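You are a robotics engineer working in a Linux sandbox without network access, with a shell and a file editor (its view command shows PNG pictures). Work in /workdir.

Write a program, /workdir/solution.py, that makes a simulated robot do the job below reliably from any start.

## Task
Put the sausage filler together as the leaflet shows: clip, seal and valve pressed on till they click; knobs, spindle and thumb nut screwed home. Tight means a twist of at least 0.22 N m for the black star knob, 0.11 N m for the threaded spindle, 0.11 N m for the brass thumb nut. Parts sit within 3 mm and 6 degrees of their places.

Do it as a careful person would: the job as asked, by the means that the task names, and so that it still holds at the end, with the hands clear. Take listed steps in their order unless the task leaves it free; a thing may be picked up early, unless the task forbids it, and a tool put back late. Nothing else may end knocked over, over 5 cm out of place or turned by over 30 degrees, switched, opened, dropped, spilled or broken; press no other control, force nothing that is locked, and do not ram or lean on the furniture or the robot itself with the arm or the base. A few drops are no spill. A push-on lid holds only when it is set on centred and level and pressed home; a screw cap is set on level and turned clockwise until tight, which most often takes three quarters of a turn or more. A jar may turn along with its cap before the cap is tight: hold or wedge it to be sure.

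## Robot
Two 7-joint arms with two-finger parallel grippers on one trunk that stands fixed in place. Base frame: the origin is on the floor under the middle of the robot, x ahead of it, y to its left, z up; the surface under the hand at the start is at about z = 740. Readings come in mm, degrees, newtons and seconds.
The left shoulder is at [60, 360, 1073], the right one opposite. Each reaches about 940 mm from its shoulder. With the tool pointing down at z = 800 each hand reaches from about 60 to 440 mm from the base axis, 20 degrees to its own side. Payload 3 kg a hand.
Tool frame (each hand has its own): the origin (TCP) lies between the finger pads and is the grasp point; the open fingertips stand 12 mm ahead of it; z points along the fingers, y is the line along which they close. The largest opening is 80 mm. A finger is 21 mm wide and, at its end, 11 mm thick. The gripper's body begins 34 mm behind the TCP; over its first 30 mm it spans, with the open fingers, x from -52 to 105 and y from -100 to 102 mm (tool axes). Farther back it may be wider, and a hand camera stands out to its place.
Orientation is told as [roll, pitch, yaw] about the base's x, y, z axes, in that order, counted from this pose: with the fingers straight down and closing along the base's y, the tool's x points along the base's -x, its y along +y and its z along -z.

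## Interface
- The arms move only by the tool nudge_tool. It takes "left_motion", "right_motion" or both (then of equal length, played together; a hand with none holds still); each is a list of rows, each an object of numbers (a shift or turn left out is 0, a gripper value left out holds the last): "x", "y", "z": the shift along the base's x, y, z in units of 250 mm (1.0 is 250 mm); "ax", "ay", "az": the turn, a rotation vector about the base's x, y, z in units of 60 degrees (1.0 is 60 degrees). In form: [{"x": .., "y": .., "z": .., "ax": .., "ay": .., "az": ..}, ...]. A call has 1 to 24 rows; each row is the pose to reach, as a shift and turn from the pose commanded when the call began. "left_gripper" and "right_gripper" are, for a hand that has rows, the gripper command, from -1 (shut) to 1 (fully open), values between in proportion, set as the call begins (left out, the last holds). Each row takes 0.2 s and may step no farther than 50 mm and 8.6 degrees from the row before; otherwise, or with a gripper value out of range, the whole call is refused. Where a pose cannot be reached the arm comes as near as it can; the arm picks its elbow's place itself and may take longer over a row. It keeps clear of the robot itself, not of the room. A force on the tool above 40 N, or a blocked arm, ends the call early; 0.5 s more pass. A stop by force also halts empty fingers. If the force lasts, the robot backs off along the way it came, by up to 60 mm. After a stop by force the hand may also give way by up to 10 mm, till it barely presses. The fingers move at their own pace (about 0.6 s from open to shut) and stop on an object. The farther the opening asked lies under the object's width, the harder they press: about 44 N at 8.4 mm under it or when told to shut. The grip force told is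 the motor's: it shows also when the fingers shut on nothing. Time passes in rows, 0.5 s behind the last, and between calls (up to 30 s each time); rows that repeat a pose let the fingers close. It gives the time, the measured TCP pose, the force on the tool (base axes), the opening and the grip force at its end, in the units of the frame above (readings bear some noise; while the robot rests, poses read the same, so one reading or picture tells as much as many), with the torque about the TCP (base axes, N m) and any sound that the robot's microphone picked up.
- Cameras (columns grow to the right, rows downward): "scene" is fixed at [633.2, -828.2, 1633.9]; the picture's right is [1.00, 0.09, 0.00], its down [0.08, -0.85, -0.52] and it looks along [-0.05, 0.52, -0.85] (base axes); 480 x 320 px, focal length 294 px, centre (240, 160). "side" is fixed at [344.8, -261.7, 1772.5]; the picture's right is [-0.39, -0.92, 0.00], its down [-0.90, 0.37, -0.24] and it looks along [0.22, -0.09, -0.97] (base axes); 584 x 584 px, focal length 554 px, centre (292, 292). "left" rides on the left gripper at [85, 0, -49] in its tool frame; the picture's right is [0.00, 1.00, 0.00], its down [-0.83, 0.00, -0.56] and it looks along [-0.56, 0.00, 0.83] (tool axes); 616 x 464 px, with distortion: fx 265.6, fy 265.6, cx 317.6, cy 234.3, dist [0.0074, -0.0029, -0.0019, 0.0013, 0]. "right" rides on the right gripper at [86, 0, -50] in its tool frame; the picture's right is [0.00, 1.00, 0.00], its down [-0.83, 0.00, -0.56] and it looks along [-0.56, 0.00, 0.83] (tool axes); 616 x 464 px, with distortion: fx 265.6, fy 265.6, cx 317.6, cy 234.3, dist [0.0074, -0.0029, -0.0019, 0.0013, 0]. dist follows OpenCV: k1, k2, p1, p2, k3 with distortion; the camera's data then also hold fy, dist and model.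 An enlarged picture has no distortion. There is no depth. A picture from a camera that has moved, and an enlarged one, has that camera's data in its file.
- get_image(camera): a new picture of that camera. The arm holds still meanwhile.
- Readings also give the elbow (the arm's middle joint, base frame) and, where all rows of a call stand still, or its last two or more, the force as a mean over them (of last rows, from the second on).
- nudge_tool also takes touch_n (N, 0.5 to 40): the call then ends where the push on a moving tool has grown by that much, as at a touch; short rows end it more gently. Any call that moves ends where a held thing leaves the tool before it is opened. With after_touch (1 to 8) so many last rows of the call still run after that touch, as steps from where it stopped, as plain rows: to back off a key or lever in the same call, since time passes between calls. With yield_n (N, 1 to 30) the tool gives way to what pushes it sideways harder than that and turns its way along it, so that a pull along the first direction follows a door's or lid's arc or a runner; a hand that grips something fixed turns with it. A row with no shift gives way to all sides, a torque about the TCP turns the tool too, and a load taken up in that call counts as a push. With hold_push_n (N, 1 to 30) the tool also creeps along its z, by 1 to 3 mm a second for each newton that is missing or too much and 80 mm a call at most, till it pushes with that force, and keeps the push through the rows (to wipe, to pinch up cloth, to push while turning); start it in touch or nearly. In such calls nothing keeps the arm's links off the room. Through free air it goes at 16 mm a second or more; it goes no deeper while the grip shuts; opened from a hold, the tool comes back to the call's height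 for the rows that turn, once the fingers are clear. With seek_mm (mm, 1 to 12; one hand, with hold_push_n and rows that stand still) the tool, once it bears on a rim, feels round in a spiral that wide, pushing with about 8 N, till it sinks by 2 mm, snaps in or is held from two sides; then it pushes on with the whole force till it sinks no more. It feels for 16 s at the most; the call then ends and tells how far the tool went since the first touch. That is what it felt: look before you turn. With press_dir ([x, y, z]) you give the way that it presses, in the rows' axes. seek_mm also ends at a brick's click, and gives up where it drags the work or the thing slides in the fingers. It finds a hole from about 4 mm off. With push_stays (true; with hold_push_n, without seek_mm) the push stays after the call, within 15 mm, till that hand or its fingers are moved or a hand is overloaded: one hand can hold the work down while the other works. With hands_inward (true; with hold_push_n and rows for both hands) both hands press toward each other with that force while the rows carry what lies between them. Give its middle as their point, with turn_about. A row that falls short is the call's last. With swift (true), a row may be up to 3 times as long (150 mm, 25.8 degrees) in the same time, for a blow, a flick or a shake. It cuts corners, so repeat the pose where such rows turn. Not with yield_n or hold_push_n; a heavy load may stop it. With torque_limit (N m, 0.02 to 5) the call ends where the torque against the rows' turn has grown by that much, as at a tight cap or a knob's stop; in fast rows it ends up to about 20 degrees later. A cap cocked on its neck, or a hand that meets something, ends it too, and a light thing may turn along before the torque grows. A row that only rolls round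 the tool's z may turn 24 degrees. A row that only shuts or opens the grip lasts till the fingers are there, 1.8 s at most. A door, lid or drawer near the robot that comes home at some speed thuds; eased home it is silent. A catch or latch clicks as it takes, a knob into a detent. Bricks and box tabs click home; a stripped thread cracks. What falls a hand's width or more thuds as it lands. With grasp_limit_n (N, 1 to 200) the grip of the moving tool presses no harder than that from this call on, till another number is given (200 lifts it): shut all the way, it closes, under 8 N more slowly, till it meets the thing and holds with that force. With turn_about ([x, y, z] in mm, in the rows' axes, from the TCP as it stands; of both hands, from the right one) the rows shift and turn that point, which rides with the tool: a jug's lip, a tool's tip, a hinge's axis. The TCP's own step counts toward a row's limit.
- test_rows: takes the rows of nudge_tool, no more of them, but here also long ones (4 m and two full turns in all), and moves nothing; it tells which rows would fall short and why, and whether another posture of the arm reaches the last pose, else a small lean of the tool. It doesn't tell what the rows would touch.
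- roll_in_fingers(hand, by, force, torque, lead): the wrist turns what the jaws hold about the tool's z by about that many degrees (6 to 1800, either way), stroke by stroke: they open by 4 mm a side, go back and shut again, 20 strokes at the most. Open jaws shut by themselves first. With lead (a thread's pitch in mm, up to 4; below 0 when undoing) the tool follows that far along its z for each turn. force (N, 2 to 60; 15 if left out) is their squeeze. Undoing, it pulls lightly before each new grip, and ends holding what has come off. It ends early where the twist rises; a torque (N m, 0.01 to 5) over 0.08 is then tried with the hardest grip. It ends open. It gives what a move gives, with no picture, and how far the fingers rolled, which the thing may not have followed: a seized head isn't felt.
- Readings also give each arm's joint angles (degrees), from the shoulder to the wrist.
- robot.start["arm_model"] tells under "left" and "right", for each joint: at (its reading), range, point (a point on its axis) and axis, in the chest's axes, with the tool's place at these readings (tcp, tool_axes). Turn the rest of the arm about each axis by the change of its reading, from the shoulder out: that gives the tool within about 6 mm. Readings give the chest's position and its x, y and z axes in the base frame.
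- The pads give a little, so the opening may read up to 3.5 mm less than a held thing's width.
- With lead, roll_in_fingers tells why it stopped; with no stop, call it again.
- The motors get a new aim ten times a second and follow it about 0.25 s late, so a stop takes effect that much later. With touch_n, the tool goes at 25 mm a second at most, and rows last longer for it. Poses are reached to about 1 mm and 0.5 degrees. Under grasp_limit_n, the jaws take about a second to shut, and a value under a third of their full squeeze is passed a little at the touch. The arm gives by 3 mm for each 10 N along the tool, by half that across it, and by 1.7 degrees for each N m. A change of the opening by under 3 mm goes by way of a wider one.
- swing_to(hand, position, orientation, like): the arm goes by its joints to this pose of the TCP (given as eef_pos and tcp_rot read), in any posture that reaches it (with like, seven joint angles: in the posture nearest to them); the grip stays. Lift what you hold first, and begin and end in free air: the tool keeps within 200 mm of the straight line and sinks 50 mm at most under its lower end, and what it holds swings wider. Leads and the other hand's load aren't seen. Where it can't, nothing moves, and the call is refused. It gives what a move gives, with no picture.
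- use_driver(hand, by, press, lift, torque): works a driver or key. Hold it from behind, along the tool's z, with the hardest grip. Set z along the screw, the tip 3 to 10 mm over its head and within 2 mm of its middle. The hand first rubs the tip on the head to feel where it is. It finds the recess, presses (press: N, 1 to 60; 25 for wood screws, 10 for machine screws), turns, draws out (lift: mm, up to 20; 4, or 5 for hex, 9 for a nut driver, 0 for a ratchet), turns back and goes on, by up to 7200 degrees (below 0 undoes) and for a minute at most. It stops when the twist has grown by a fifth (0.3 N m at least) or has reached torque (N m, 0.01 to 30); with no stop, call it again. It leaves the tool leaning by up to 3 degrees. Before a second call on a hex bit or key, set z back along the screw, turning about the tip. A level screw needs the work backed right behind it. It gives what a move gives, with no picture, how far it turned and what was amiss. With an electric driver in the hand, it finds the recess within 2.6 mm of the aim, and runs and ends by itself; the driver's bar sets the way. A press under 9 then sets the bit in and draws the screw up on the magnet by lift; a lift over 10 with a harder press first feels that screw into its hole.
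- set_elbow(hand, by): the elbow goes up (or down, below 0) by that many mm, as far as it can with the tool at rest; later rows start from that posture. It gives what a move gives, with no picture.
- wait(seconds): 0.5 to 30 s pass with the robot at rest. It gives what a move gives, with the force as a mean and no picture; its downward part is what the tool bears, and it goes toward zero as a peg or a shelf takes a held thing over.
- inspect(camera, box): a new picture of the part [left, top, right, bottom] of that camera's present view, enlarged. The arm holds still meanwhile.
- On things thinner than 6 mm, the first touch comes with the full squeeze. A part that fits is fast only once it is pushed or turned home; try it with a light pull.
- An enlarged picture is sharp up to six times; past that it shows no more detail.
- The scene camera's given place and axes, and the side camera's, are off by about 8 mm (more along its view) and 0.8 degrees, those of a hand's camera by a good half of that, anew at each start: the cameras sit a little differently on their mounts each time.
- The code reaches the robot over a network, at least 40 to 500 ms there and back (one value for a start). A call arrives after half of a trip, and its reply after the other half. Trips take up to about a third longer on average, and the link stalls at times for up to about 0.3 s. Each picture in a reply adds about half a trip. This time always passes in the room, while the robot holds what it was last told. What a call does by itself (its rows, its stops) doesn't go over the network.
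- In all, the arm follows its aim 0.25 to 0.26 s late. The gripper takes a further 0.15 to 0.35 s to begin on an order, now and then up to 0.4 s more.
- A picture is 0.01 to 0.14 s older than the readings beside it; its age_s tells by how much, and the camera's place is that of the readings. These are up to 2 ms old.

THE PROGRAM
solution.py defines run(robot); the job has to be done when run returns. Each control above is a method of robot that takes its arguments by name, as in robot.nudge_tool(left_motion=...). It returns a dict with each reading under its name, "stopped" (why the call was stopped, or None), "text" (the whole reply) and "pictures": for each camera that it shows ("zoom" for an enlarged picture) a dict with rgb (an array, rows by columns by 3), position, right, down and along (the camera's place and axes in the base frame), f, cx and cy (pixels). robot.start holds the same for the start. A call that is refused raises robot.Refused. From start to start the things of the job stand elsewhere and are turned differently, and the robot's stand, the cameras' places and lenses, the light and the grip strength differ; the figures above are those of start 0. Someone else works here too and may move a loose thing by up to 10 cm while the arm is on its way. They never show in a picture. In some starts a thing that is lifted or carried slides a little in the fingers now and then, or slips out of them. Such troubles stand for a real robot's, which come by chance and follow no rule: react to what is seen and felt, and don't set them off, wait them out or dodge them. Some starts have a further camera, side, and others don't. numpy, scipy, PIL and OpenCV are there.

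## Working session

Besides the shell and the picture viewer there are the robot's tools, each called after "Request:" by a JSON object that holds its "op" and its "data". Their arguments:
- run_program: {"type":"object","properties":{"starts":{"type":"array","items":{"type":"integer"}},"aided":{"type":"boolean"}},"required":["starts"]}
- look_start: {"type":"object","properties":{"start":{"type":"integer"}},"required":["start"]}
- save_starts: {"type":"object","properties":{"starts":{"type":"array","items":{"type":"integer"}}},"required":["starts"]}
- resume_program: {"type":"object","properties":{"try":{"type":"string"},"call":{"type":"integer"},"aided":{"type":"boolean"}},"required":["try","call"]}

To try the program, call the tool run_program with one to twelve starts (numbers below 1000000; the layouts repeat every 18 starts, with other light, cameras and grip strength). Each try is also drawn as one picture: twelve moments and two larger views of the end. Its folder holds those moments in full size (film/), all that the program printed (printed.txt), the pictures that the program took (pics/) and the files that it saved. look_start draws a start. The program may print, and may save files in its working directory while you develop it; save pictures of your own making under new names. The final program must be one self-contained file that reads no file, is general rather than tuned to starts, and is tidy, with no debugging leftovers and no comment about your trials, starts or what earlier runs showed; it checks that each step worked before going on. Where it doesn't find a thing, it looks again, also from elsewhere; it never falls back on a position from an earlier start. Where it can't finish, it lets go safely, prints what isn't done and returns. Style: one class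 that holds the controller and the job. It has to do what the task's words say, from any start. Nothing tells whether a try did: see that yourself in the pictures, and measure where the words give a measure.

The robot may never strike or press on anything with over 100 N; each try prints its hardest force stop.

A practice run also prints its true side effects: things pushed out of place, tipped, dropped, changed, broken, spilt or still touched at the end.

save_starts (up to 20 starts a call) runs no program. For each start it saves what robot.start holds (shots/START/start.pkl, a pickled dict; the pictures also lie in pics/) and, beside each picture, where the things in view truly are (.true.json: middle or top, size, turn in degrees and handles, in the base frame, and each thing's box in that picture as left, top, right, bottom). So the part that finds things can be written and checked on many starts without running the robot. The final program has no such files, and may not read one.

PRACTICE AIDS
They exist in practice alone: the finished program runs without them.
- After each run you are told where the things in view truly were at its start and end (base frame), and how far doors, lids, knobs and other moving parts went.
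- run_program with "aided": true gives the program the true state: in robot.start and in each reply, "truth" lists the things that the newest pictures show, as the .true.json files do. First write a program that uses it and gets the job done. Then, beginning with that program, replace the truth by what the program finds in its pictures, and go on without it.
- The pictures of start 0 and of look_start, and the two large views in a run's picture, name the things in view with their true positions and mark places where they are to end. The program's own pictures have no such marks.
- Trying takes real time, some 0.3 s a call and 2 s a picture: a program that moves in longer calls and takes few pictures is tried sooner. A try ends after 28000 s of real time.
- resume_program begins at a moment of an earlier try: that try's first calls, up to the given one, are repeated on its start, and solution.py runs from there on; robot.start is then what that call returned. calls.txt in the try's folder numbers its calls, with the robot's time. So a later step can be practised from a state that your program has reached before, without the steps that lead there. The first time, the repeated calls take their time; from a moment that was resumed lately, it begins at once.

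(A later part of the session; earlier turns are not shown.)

```bash
cd /workdir; ls -R runs; cat runs/002_start0/calls.txt; head -c 6000 runs/002_start0/printed.txt
```

```text
runs:
002_start0

runs/002_start0:
calls.txt
film
film.png
pics
printed.txt
solution.py

runs/002_start0/film:
00_0s.png
01_0s.png
02_0s.png
03_5s.png
04_5s.png
05_5s.png
06_5s.png
07_5s.png
08_5s.png
09_7s.png
10_7s.png
11_7s.png

runs/002_start0/pics:
000_left.json
000_left.png
000_right.json
000_right.png
000_scene.json
000_scene.png
000_side.json
000_side.png
001_zoom.json
001_zoom.png
005_right.json
005_right.png
1 0.1 s inspect
2 2.3 s swing_to
3 5.3 s swing_to
4 5.5 s get_image
5 7.2 s nudge_tool
dict_keys(['stopped', 'text', 'time', 'left_eef_pos', 'left_tcp_rot', 'left_contact_force', 'left_torque', 'left_width', 'left_finger_force', 'left_joint angles', 'left_elbow', 'right_eef_pos', 'right_tcp_rot', 'right_contact_force', 'right_torque', 'right_width', 'right_finger_force', 'right_joint angles', 'right_elbow', 'chest position', 'chest axes', 'truth', 'pictures', 'arm_model'])
{'left': {'at': [40.17, 9.52, 5.17, 109.93, -0.98, 60.59, 45.77], 'range': [[-164.0, 164.0], [-99.0, 99.0], [-164.0, 164.0], [6.0, 174.0], [-164.0, 164.0], [-33.0, 179.0], [-209.0, 119.0]], 'point': [[60.0, 360.0, 0.0], [60.0, 360.0, 0.0], [99.9, 326.3, 311.7], [157.0, 268.3, 298.1], [419.7, 0.7, 181.4], [419.7, 0.7, 181.4], [481.1, -62.3, 74.4]], 'axis': [[0.0, 0.0, -1.0], [0.645, 0.7642, 0.0], [-0.1263, 0.1066, -0.9862], [0.7104, 0.7037, -0.0149], [-0.6079, 0.624, 0.491], [0.7163, 0.6978, -0.0001], [0.0001, 0.0, 1.0]], 'slides': [False, False, False, False, False, False, False], 'tcp': [481.1, -62.3, -25.6], 'tool_axes': [[-1.0, -0.0004, 0.0001], [-0.0004, 1.0, 0.0], [-0.0001, 0.0, -1.0]]}, 'right': {'at': [-28.09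, -23.14, 1.99, 152.1, 1.07, 51.04, -26.97], 'range': [[-164.0, 164.0], [-99.0, 99.0], [-164.0, 164.0], [6.0, 174.0], [-164.0, 164.0], [-33.0, 179.0], [-209.0, 119.0]], 'point': [[60.0, -360.0, 0.0], [60.0, -360.0, 0.0], [-49.5, -301.5, 290.6], [18.7, -334.7, 323.0], [331.9, -491.9, 145.6], [331.9, -491.9, 145.6], [410.4, -531.7, 38.6]], 'axis': [[0.0, 0.0, 1.0], [0.4709, 0.8822, 0.0], [-0.3466, 0.185, 0.9196], [0.4424, 0.8967, -0.0137], [0.6934, -0.3516, -0.6289], [0.4529, 0.8916, 0.0009], [0.0003, 0.0008, -1.0]], 'slides': [False, False, False, False, False, False, False], 'tcp': [410.4, -531.6, -61.4], 'tool_axes': [[-1.0, -0.0008, -0.0003], [-0.0008, 1.0, 0.0008], [0.0003, 0.0008, -1.0]]}}
[{'name': 'green filler base', 'centre': [733.0, -249.0, 819.0], 'size': [200.0, 113.0, 158.0], 'yaw': 123.0, 'tilt': 0, 'foot_top_z': [740.0, 898.0]}, {'name': 'filled steel barrel', 'centre': [674.0, 2.0, 790.0], 'size': [80.0, 106.0, 100.0], 'yaw': 55.0, 'tilt': 0, 'foot_top_z': [740.0, 840.0]}, {'name': 'white nozzle', 'centre': [459.0, -122.0, 754.0], 'size': [33.0, 33.0, 103.0], 'yaw': 86.0, 'tilt': 97, 'foot_top_z': [731.0, 776.0]}, {'name': 'white piston', 'centre': [543.0, -32.0, 760.0], 'size': [73.0, 73.0, 40.0], 'yaw': 107.0, 'tilt': 0, 'foot_top_z': [740.0, 780.0]}, {'name': 'green bridge bar', 'centre': [566.0, -485.0, 747.0], 'size': [176.0, 33.0, 14.0], 'yaw': -94.0, 'tilt': 0, 'foot_top_z': [740.0, 754.0]}, {'name': 'crank', 'centre': [565.0, -129.0, 762.0], 'size': [88.0, 24.0, 45.0], 'yaw': 148.0, 'tilt': 0, 'foot_top_z': [740.0, 785.0]}, {'name': 'red nozzle clip', 'centre': [651.0, -690.0, 764.0], 'size': [38.0, 18.0, 48.0], 'yaw': 53.0, 'tilt': 0, 'foot_top_z': [740.0, 788.0]}, {'name': 'orange seal ring', 'centre': [527.0, -238.0, 744.0], 'size': [73.0, 73.0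, 9.0], 'yaw': -3.0, 'tilt': 0, 'foot_top_z': [740.0, 749.0]}, {'name': 'blue air valve', 'centre': [699.0, -477.0, 781.0], 'size': [12.0, 12.0, 30.0], 'yaw': -73.0, 'tilt': 0, 'foot_top_z': [766.0, 796.0]}, {'name': 'black star knob', 'centre': [479.0, -369.0, 753.0], 'size': [35.0, 35.0, 26.0], 'yaw': 171.0, 'tilt': 0, 'foot_top_z': [740.0, 766.0]}, {'name': 'black star knob', 'centre': [476.0, -437.0, 753.0], 'size': [35.0, 35.0, 26.0], 'yaw': 156.0, 'tilt': 0, 'foot_top_z': [740.0, 766.0]}, {'name': 'threaded spindle', 'centre': [749.0, -461.0, 803.0], 'size': [23.0, 23.0, 118.0], 'yaw': -73.0, 'tilt': 0, 'foot_top_z': [744.0, 861.0]}, {'name': 'brass thumb nut', 'centre': [636.0, -548.0, 751.0], 'size': [25.0, 25.0, 22.0], 'yaw': -14.0, 'tilt': 0, 'foot_top_z': [740.0, 762.0]}, {'name': 'three-armed crown', 'centre': [503.0, 185.0, 749.0], 'size': [126.0, 111.0, 18.0], 'yaw': -90.0, 'tilt': 0, 'foot_top_z': [740.0, 758.0]}, {'name': 'spindle block', 'centre': [728.0, -468.0, 757.0], 'size': [50.0, 96.0, 34.0], 'yaw': -73.0, 'tilt': 0, 'foot_top_z': [740.0, 774.0]}, {'name': 'black crown knob', 'centre': [598.0, 215.0, 753.0], 'size': [33.0, 33.0, 26.0], 'yaw': -90.0, 'tilt': 0, 'foot_top_z': [740.0, 766.0]}]
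2.16 times; it has an f, cx and cy of its own
time: 2.3
left_eef_pos: [560.1, 98.4, 1049.7]
left_tcp_rot: [0.0, 0.0, 0.1]
left_contact_force: [-0.4, -0.3, -0.2]
left_torque: [0.0, -0.01, 0.01]
left_width: 80.0
left_finger_force: 0.1
left_joint angles: [29.3, 4.0, -1.8, 116.9, 0.1, 59.2, 27.5]
left_elbow: [153.6, 310.9, 1381.7]
right_eef_pos: [410.5, -531.3, 1012.1]
right_tcp_rot: [0.1, 0.1, 0.0]
right_contact_force: [0.8, -0.1, -0.2]
right_torque: [0.02, -0.02, 0.02]
right_width: 79.9
right_finger_force: 0.0
right_joint angles: [-28.1, -23.1, 2.0, 152.1, 1.1, 51.0, -27.0]
right_elbow: [20.7, -333.0, 1393.4]
chest position: [-0.5, -0.7, 1072.5]
chest axes: [[1.0, 0.0001, 0.0], [-0.0001, 1.0, 0.0001], [0.0, -0.0001, 1.0]]
time: 5.3
left_eef_pos: [559.6, 98.4, 1050.1]
left_tcp_rot: [0.0, 0.0, 0.2]
left_contact_force: [-0.1, -0.1, -0.4]
left_torque: [0.02, -0.03, 0.01]
left_width: 80.0
left_finger_force: 0.1
left_joint an
```

View /workdir/runs/002_start0/pics/005_right.png

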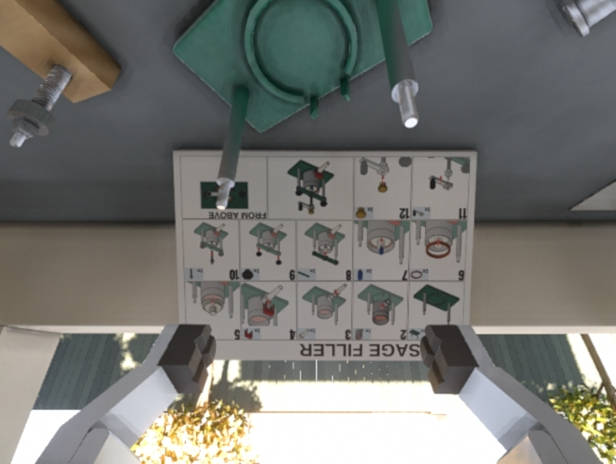

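View /workdir/runs/002_start0/pics/001_zoom.png

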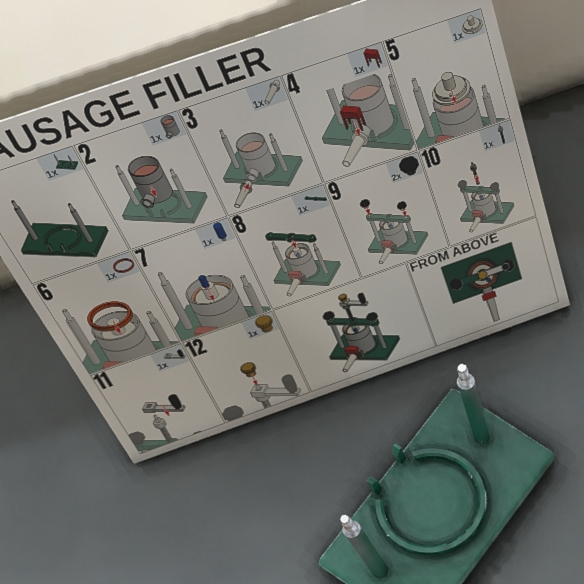

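View /workdir/runs/002_start0/film.png

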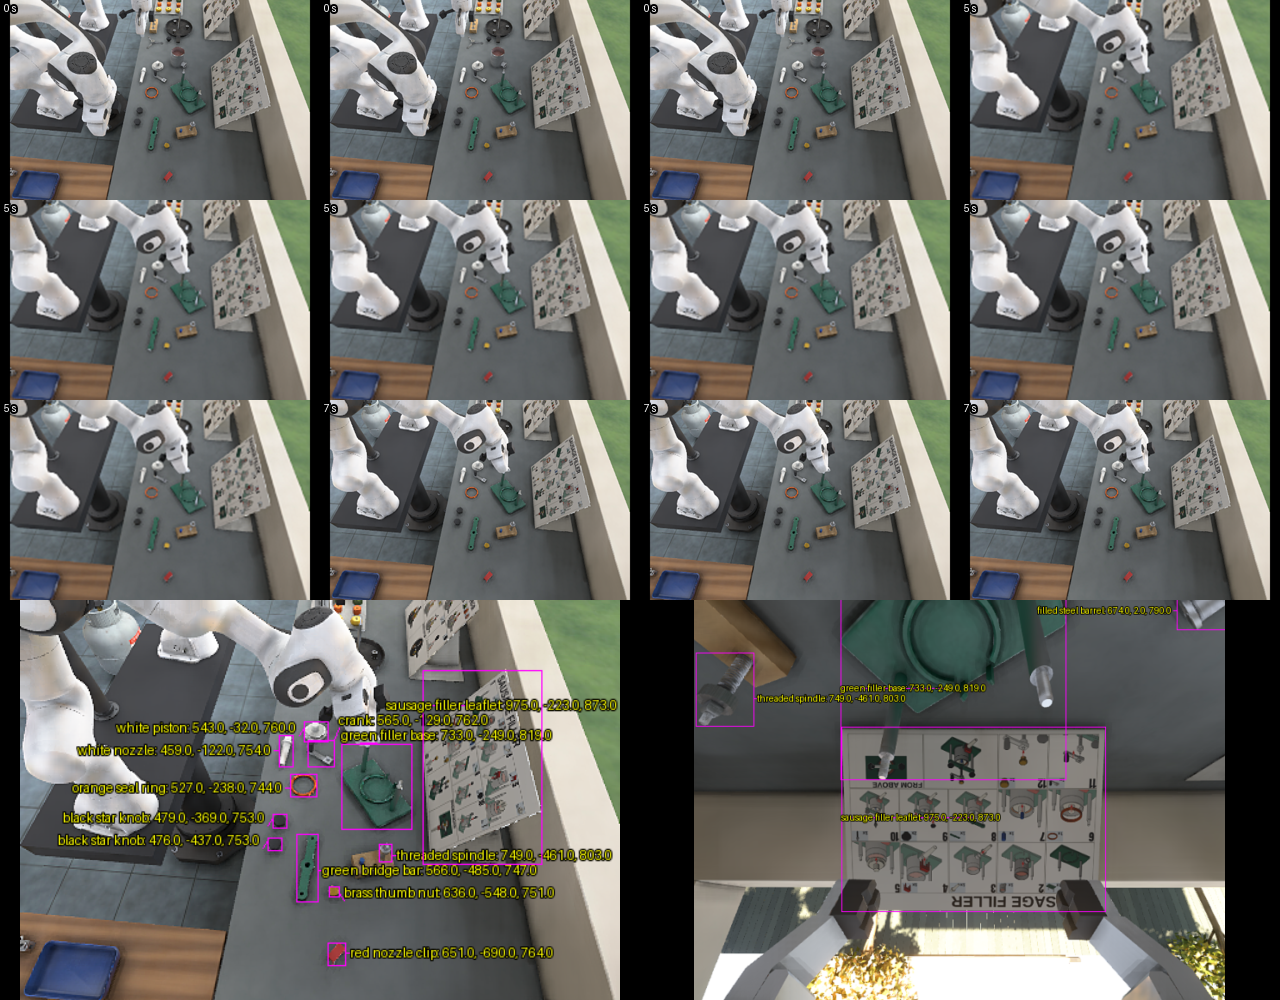

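```bash
cd /workdir; cat > devlib.py <<'E'
import numpy as np, pickle, json
from scipy.spatial.transform import Rotation as Rot
from PIL import Image
R0=np.diag([-1.,1.,-1.])
def Rof(rpy): return Rot.from_euler('xyz',rpy,degrees=True).as_matrix()@R0
def rpy_of(R): return Rot.from_matrix(R@R0).as_euler('xyz',degrees=True)
def proj(p,X):
    d=np.asarray(X,float)-p['position']; z=d@p['along']
    return np.stack([p['cx']+p['f']*(d@p['right'])/z,p['cy']+p.get('fy',p['f'])*(d@p['down'])/z],-1)
class Dev:
    def __init__(s,robot):
        s.r=robot; s.last=robot.start; s.n=0; s.truth={}; s.note(robot.start)
    def note(s,r):
        if 'left_eef_pos' in r: s.last=r
        for t in r.get('truth') or []:
            n=t['name']
            if n=='black star knob':
                n='knob0' if 'knob0' not in s.truth or np.linalg.norm(np.subtract(s.truth['knob0']['centre'],t['centre']))<20 else 'knob1'
            s.truth[n]=t
        return r
    def swing(s,h,p,rpy,**k):
        return s.note(s.r.swing_to(hand=h,position=[float(x) for x in p],orientation=[float(x) for x in rpy],**k))
    def save(s,name,pic,**extra):
        Image.fromarray(pic['rgb']).save(name+'.png'); pickle.dump(dict(pic,**extra),open(name+'.pkl','wb'))
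    def shot(s,h,name):
        r=s.note(s.r.get_image(camera=h)); p=r['pictures'][h]; s.save(name,p,truth=r.get('truth')); return p
    def zoom(s,h,box,name):
        r=s.note(s.r.inspect(camera=h,box=[int(b) for b in box])); p=r['pictures']['zoom']; s.save(name,p,truth=r.get('truth')); return p
E
cat > solution.py <<'E'
import sys; sys.path.insert(0,'/workdir')
from devlib import *
def run(robot):
    d=Dev(robot)
    d.swing('left',[560,200,1050],[0,0,0])
    d.swing('right',[740,-230,1060],[0,-22,0])
    p=d.shot('right','leaf')
    for i,(x,y) in enumerate([(x,y) for y in (90,170,250) for x in (160,260,360)]):
        d.zoom('right',[x,y,x+120,y+90],f'leaf{i}')
E
```

```text
(no output)
```

Request:
{"op": "run_program", "data": {"starts": [0], "aided": true}}

```text
start 0: the program ran to its end; ended at 8 s after 12 calls; force stops 0; side effects: none; picture: runs/003_start0/film.png
truly, at the start (base frame, mm): green filler base middle [733.0, -249.0, 819.0], turned 123.0 degrees; filled steel barrel middle [674.0, 2.0, 790.0], turned 55.0 degrees; white nozzle middle [459.0, -122.0, 754.0], turned 86.0 degrees; white piston middle [543.0, -32.0, 760.0], turned 107.0 degrees; green bridge bar middle [566.0, -485.0, 747.0], turned -94.0 degrees; crank middle [565.0, -129.0, 762.0], turned 148.0 degrees; red nozzle clip middle [651.0, -690.0, 764.0], turned 53.0 degrees; orange seal ring middle [527.0, -238.0, 744.0], turned -3.0 degrees; blue air valve middle [699.0, -477.0, 781.0], turned -73.0 degrees; black star knob middle [479.0, -369.0, 753.0], turned 171.0 degrees; black star knob middle [476.0, -437.0, 753.0], turned 156.0 degrees; threaded spindle middle [749.0, -461.0, 803.0], turned -73.0 degrees; brass thumb nut middle [636.0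, -548.0, 751.0], turned -14.0 degrees; three-armed crown middle [503.0, 185.0, 749.0], turned -90.0 degrees; spindle block middle [728.0, -468.0, 757.0], turned -73.0 degrees; black crown knob middle [598.0, 215.0, 753.0], turned -90.0 degrees
truly, at the end (base frame, mm): green filler base middle [733.0, -249.0, 819.0], turned 123.0 degrees; filled steel barrel middle [674.0, 2.0, 790.0], turned 55.0 degrees; white nozzle middle [459.0, -122.0, 754.0], turned 86.0 degrees; white piston middle [543.0, -32.0, 760.0], turned 107.0 degrees; green bridge bar middle [566.0, -485.0, 747.0], turned -94.0 degrees; crank middle [565.0, -129.0, 762.0], turned 148.0 degrees; red nozzle clip middle [651.0, -690.0, 764.0], turned 53.0 degrees; orange seal ring middle [527.0, -238.0, 744.0], turned -3.0 degrees; blue air valve middle [699.0, -477.0, 781.0], turned -73.0 degrees; black star knob middle [479.0, -369.0, 753.0], turned 171.0 degrees; black star knob middle [476.0, -437.0, 753.0], turned 156.0 degrees; threaded spindle middle [749.0, -461.0, 803.0], turned -73.0 degrees; brass thumb nut middle [636.0, -548.0, 751.0], turned -14.0 degrees; steel skewer middle [478.0, 305.0, 823.0], turned -90.0 degrees; black crown knob middle [598.0, 215.0, 753.0], turned -90.0 degrees; three-armed crown middle [503.0, 185.0, 749.0], turned -90.0 degrees
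```

```bash
cd /workdir; cat > mont.py <<'E'
import sys
from PIL import Image, ImageDraw
def mont(files,cols,out='m.png',scale=1,rot=0):
    ims=[Image.open(f).convert('RGB').rotate(rot) for f in files]
    ims=[i.resize((int(i.width*scale),int(i.height*scale)),Image.LANCZOS) for i in ims]
    w=max(i.width for i in ims);h=max(i.height for i in ims)
    W=Image.new('RGB',(w*cols,h*((len(ims)+cols-1)//cols)))
    for k,i in enumerate(ims):
        ImageDraw.Draw(i).text((3,3),files[k].split('/')[-1],fill=(255,255,0))
        W.paste(i,((k%cols)*w,(k//cols)*h))
    W.save(out)
if __name__=='__main__':
    mont(sys.argv[4:],int(sys.argv[1]),scale=float(sys.argv[2]),rot=int(sys.argv[3]))
E
python3 mont.py 3 1 180 runs/003_start0/leaf{8,7,6,5,4,3,2,1,0}.png
```

```text
(no output)
```

View /workdir/m.png

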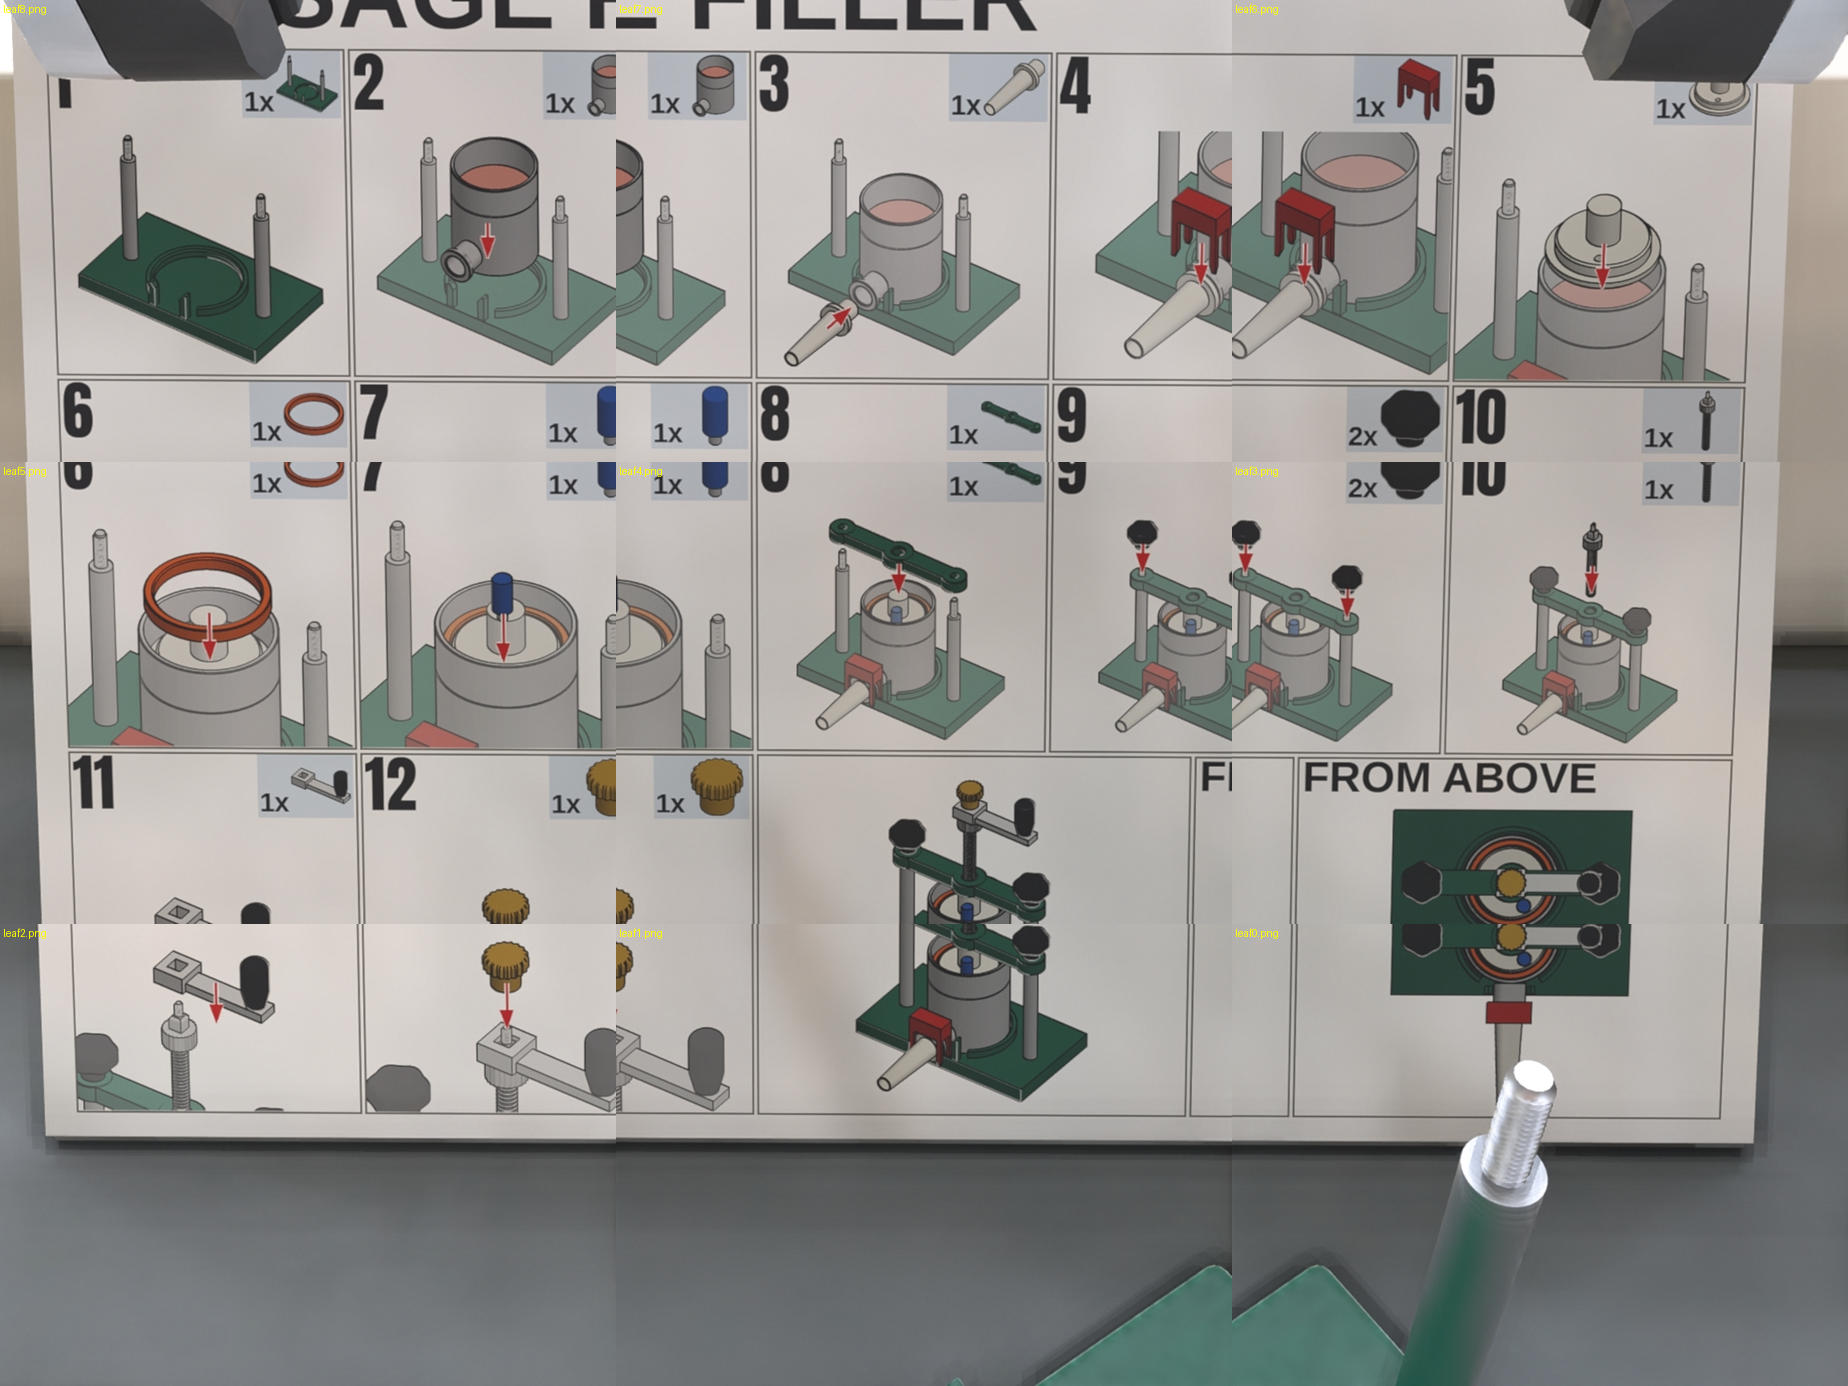

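```bash
cd /workdir; cat >> devlib.py <<'E'
CAM=np.array([85,0,-49.])
def look(d,h,X,yaw,elev,dist,size,name,pitch=0,zmin=830):
    """camera sees X from elevation elev at distance dist; hand yaw"""
    X=np.array(X,float); a=np.radians(yaw); e=np.radians(elev)
    C=X+dist*np.array([-np.cos(a)*np.cos(e),-np.sin(a)*np.cos(e),np.sin(e)])
    R=Rof([0,pitch,yaw]); P=C-R@CAM
    P[2]=max(P[2],zmin)
    cur=np.array(d.last[h+'_eef_pos'])
    try:
        if cur[2]<990: d.swing(h,[cur[0],cur[1],1000],d.last[h+'_tcp_rot'])
        d.swing(h,[P[0],P[1],max(P[2],1000)],[0,pitch,yaw])
        if P[2]<1000: d.swing(h,P,[0,pitch,yaw])
    except d.r.Refused as ex:
        print(name,'refused',ex); return
    C=np.array(d.last[h+'_eef_pos'])+R@CAM
    p=dict(position=C,right=R@[0,1,0],down=R@[-.827,0,-.562],along=R@[-.562,0,.827],f=265.6,cx=317.6,cy=234.3)
    u,v=proj(p,X); w=max(103,265.6*size/((X-C)@p['along'])); hh=w*464/616
    u=np.clip(u,w/2,616-w/2); v=np.clip(v,hh/2,464-hh/2)
    return d.zoom(h,[u-w/2,v-hh/2,u+w/2,v+hh/2],name)
E
cat > solution.py <<'E'
import sys; sys.path.insert(0,'/workdir')
from devlib import *
def run(robot):
    d=Dev(robot); T={k:v['centre'] for k,v in d.truth.items()}
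    d.swing('left',[460,400,1100],[0,0,0])
    h='right'
    def two(n,short,yaws,size,zmin=830,dist=170):
        look(d,h,T[n],yaws[0],88,dist+20,size*1.25,short+'_top',pitch=15,zmin=zmin)
        for i,y in enumerate(yaws): look(d,h,T[n],y,35,dist+80,size,f'{short}_s{i}',zmin=zmin)
    two('red nozzle clip','clip',[-37,53,-127],90)
    two('brass thumb nut','nut',[-90],60)
    two('green bridge bar','bar',[0],220)
    two('knob0','knob',[-90],70)
    two('orange seal ring','ring',[-90],110)
    two('white nozzle','noz',[0,-90],130)
    two('white piston','pis',[0,90],110,zmin=870)
    two('crank','crank',[60,-30],120,zmin=870)
    two('filled steel barrel','barrel',[0,55,125],170,zmin=920,dist=220)
    two('green filler base','base',[33,-57,123],300,zmin=950,dist=280)
    two('threaded spindle','spin',[-73,17,107],170,zmin=890)
    two('blue air valve','valve',[-73,17],70,zmin=890)
E
```

```text
(no output)
```

Request:
{"op": "run_program", "data": {"starts": [0], "aided": true}}

```text
start 0: the program ran to its end; ended at 196 s after 135 calls; force stops 0; side effects: none; picture: runs/004_start0/film.png
truly, at the start (base frame, mm): green filler base middle [733.0, -249.0, 819.0], turned 123.0 degrees; filled steel barrel middle [674.0, 2.0, 790.0], turned 55.0 degrees; white nozzle middle [459.0, -122.0, 754.0], turned 86.0 degrees; white piston middle [543.0, -32.0, 760.0], turned 107.0 degrees; green bridge bar middle [566.0, -485.0, 747.0], turned -94.0 degrees; crank middle [565.0, -129.0, 762.0], turned 148.0 degrees; red nozzle clip middle [651.0, -690.0, 764.0], turned 53.0 degrees; orange seal ring middle [527.0, -238.0, 744.0], turned -3.0 degrees; blue air valve middle [699.0, -477.0, 781.0], turned -73.0 degrees; black star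 knob middle [479.0, -369.0, 753.0], turned 171.0 degrees; black star knob middle [476.0, -437.0, 753.0], turned 156.0 degrees; threaded spindle middle [749.0, -461.0, 803.0], turned -73.0 degrees; brass thumb nut middle [636.0, -548.0, 751.0], turned -14.0 degrees; three-armed crown middle [503.0, 185.0, 749.0], turned -90.0 degrees; spindle block middle [728.0, -468.0, 757.0], turned -73.0 degrees; black crown knob middle [598.0, 215.0, 753.0], turned -90.0 degrees
truly, at the end (base frame, mm): green filler base middle [733.0, -249.0, 819.0], turned 123.0 degrees; filled steel barrel middle [674.0, 2.0, 790.0], turned 55.0 degrees; white nozzle middle [459.0, -122.0, 754.0], turned 86.0 degrees; white piston middle [543.0, -32.0, 760.0], turned 107.0 degrees; green bridge bar middle [566.0, -485.0, 747.0], turned -94.0 degrees; crank middle [565.0, -129.0, 762.0], turned 148.0 degrees; red nozzle clip middle [651.0, -690.0, 764.0], turned 53.0 degrees; orange seal ring middle [527.0, -238.0, 744.0], turned -3.0 degrees; blue air valve middle [699.0, -477.0, 781.0], turned -73.0 degrees; black star knob middle [479.0, -369.0, 753.0], turned 171.0 degrees; black star knob middle [476.0, -437.0, 753.0], turned 156.0 degrees; threaded spindle middle [749.0, -461.0, 803.0], turned -73.0 degrees; brass thumb nut middle [636.0, -548.0, 751.0], turned -14.0 degrees; spindle block middle [728.0, -468.0, 757.0], turned -73.0 degrees; steel skewer middle [478.0, 395.0, 823.0], turned -90.0 degrees; steel skewer middle [478.0, 350.0, 823.0], turned -90.0 degrees
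clip_top refused it found no way there; nothing moved
barrel_top refused it found no way there; nothing moved
base_top refused it found no way there; nothing moved
```

```bash
cd /workdir; cd runs/004_start0; python3 ../../mont.py 3 1 180 clip_s*.png nut*.png knob_s0.png knob_top.png ring*.png; mv m.png ../../m1.png;  python3 ../../mont.py 3 1 180 noz*.png pis*.png crank*.png; mv m.png ../../m2.png; python3 ../../mont.py 3 1 180 barrel*.png base*.png bar_*.png; mv m.png ../../m3.png; python3 ../../mont.py 3 1 180 spin*.png valve*.png; mv m.png ../../m4.png
```

```text
(no output)
```

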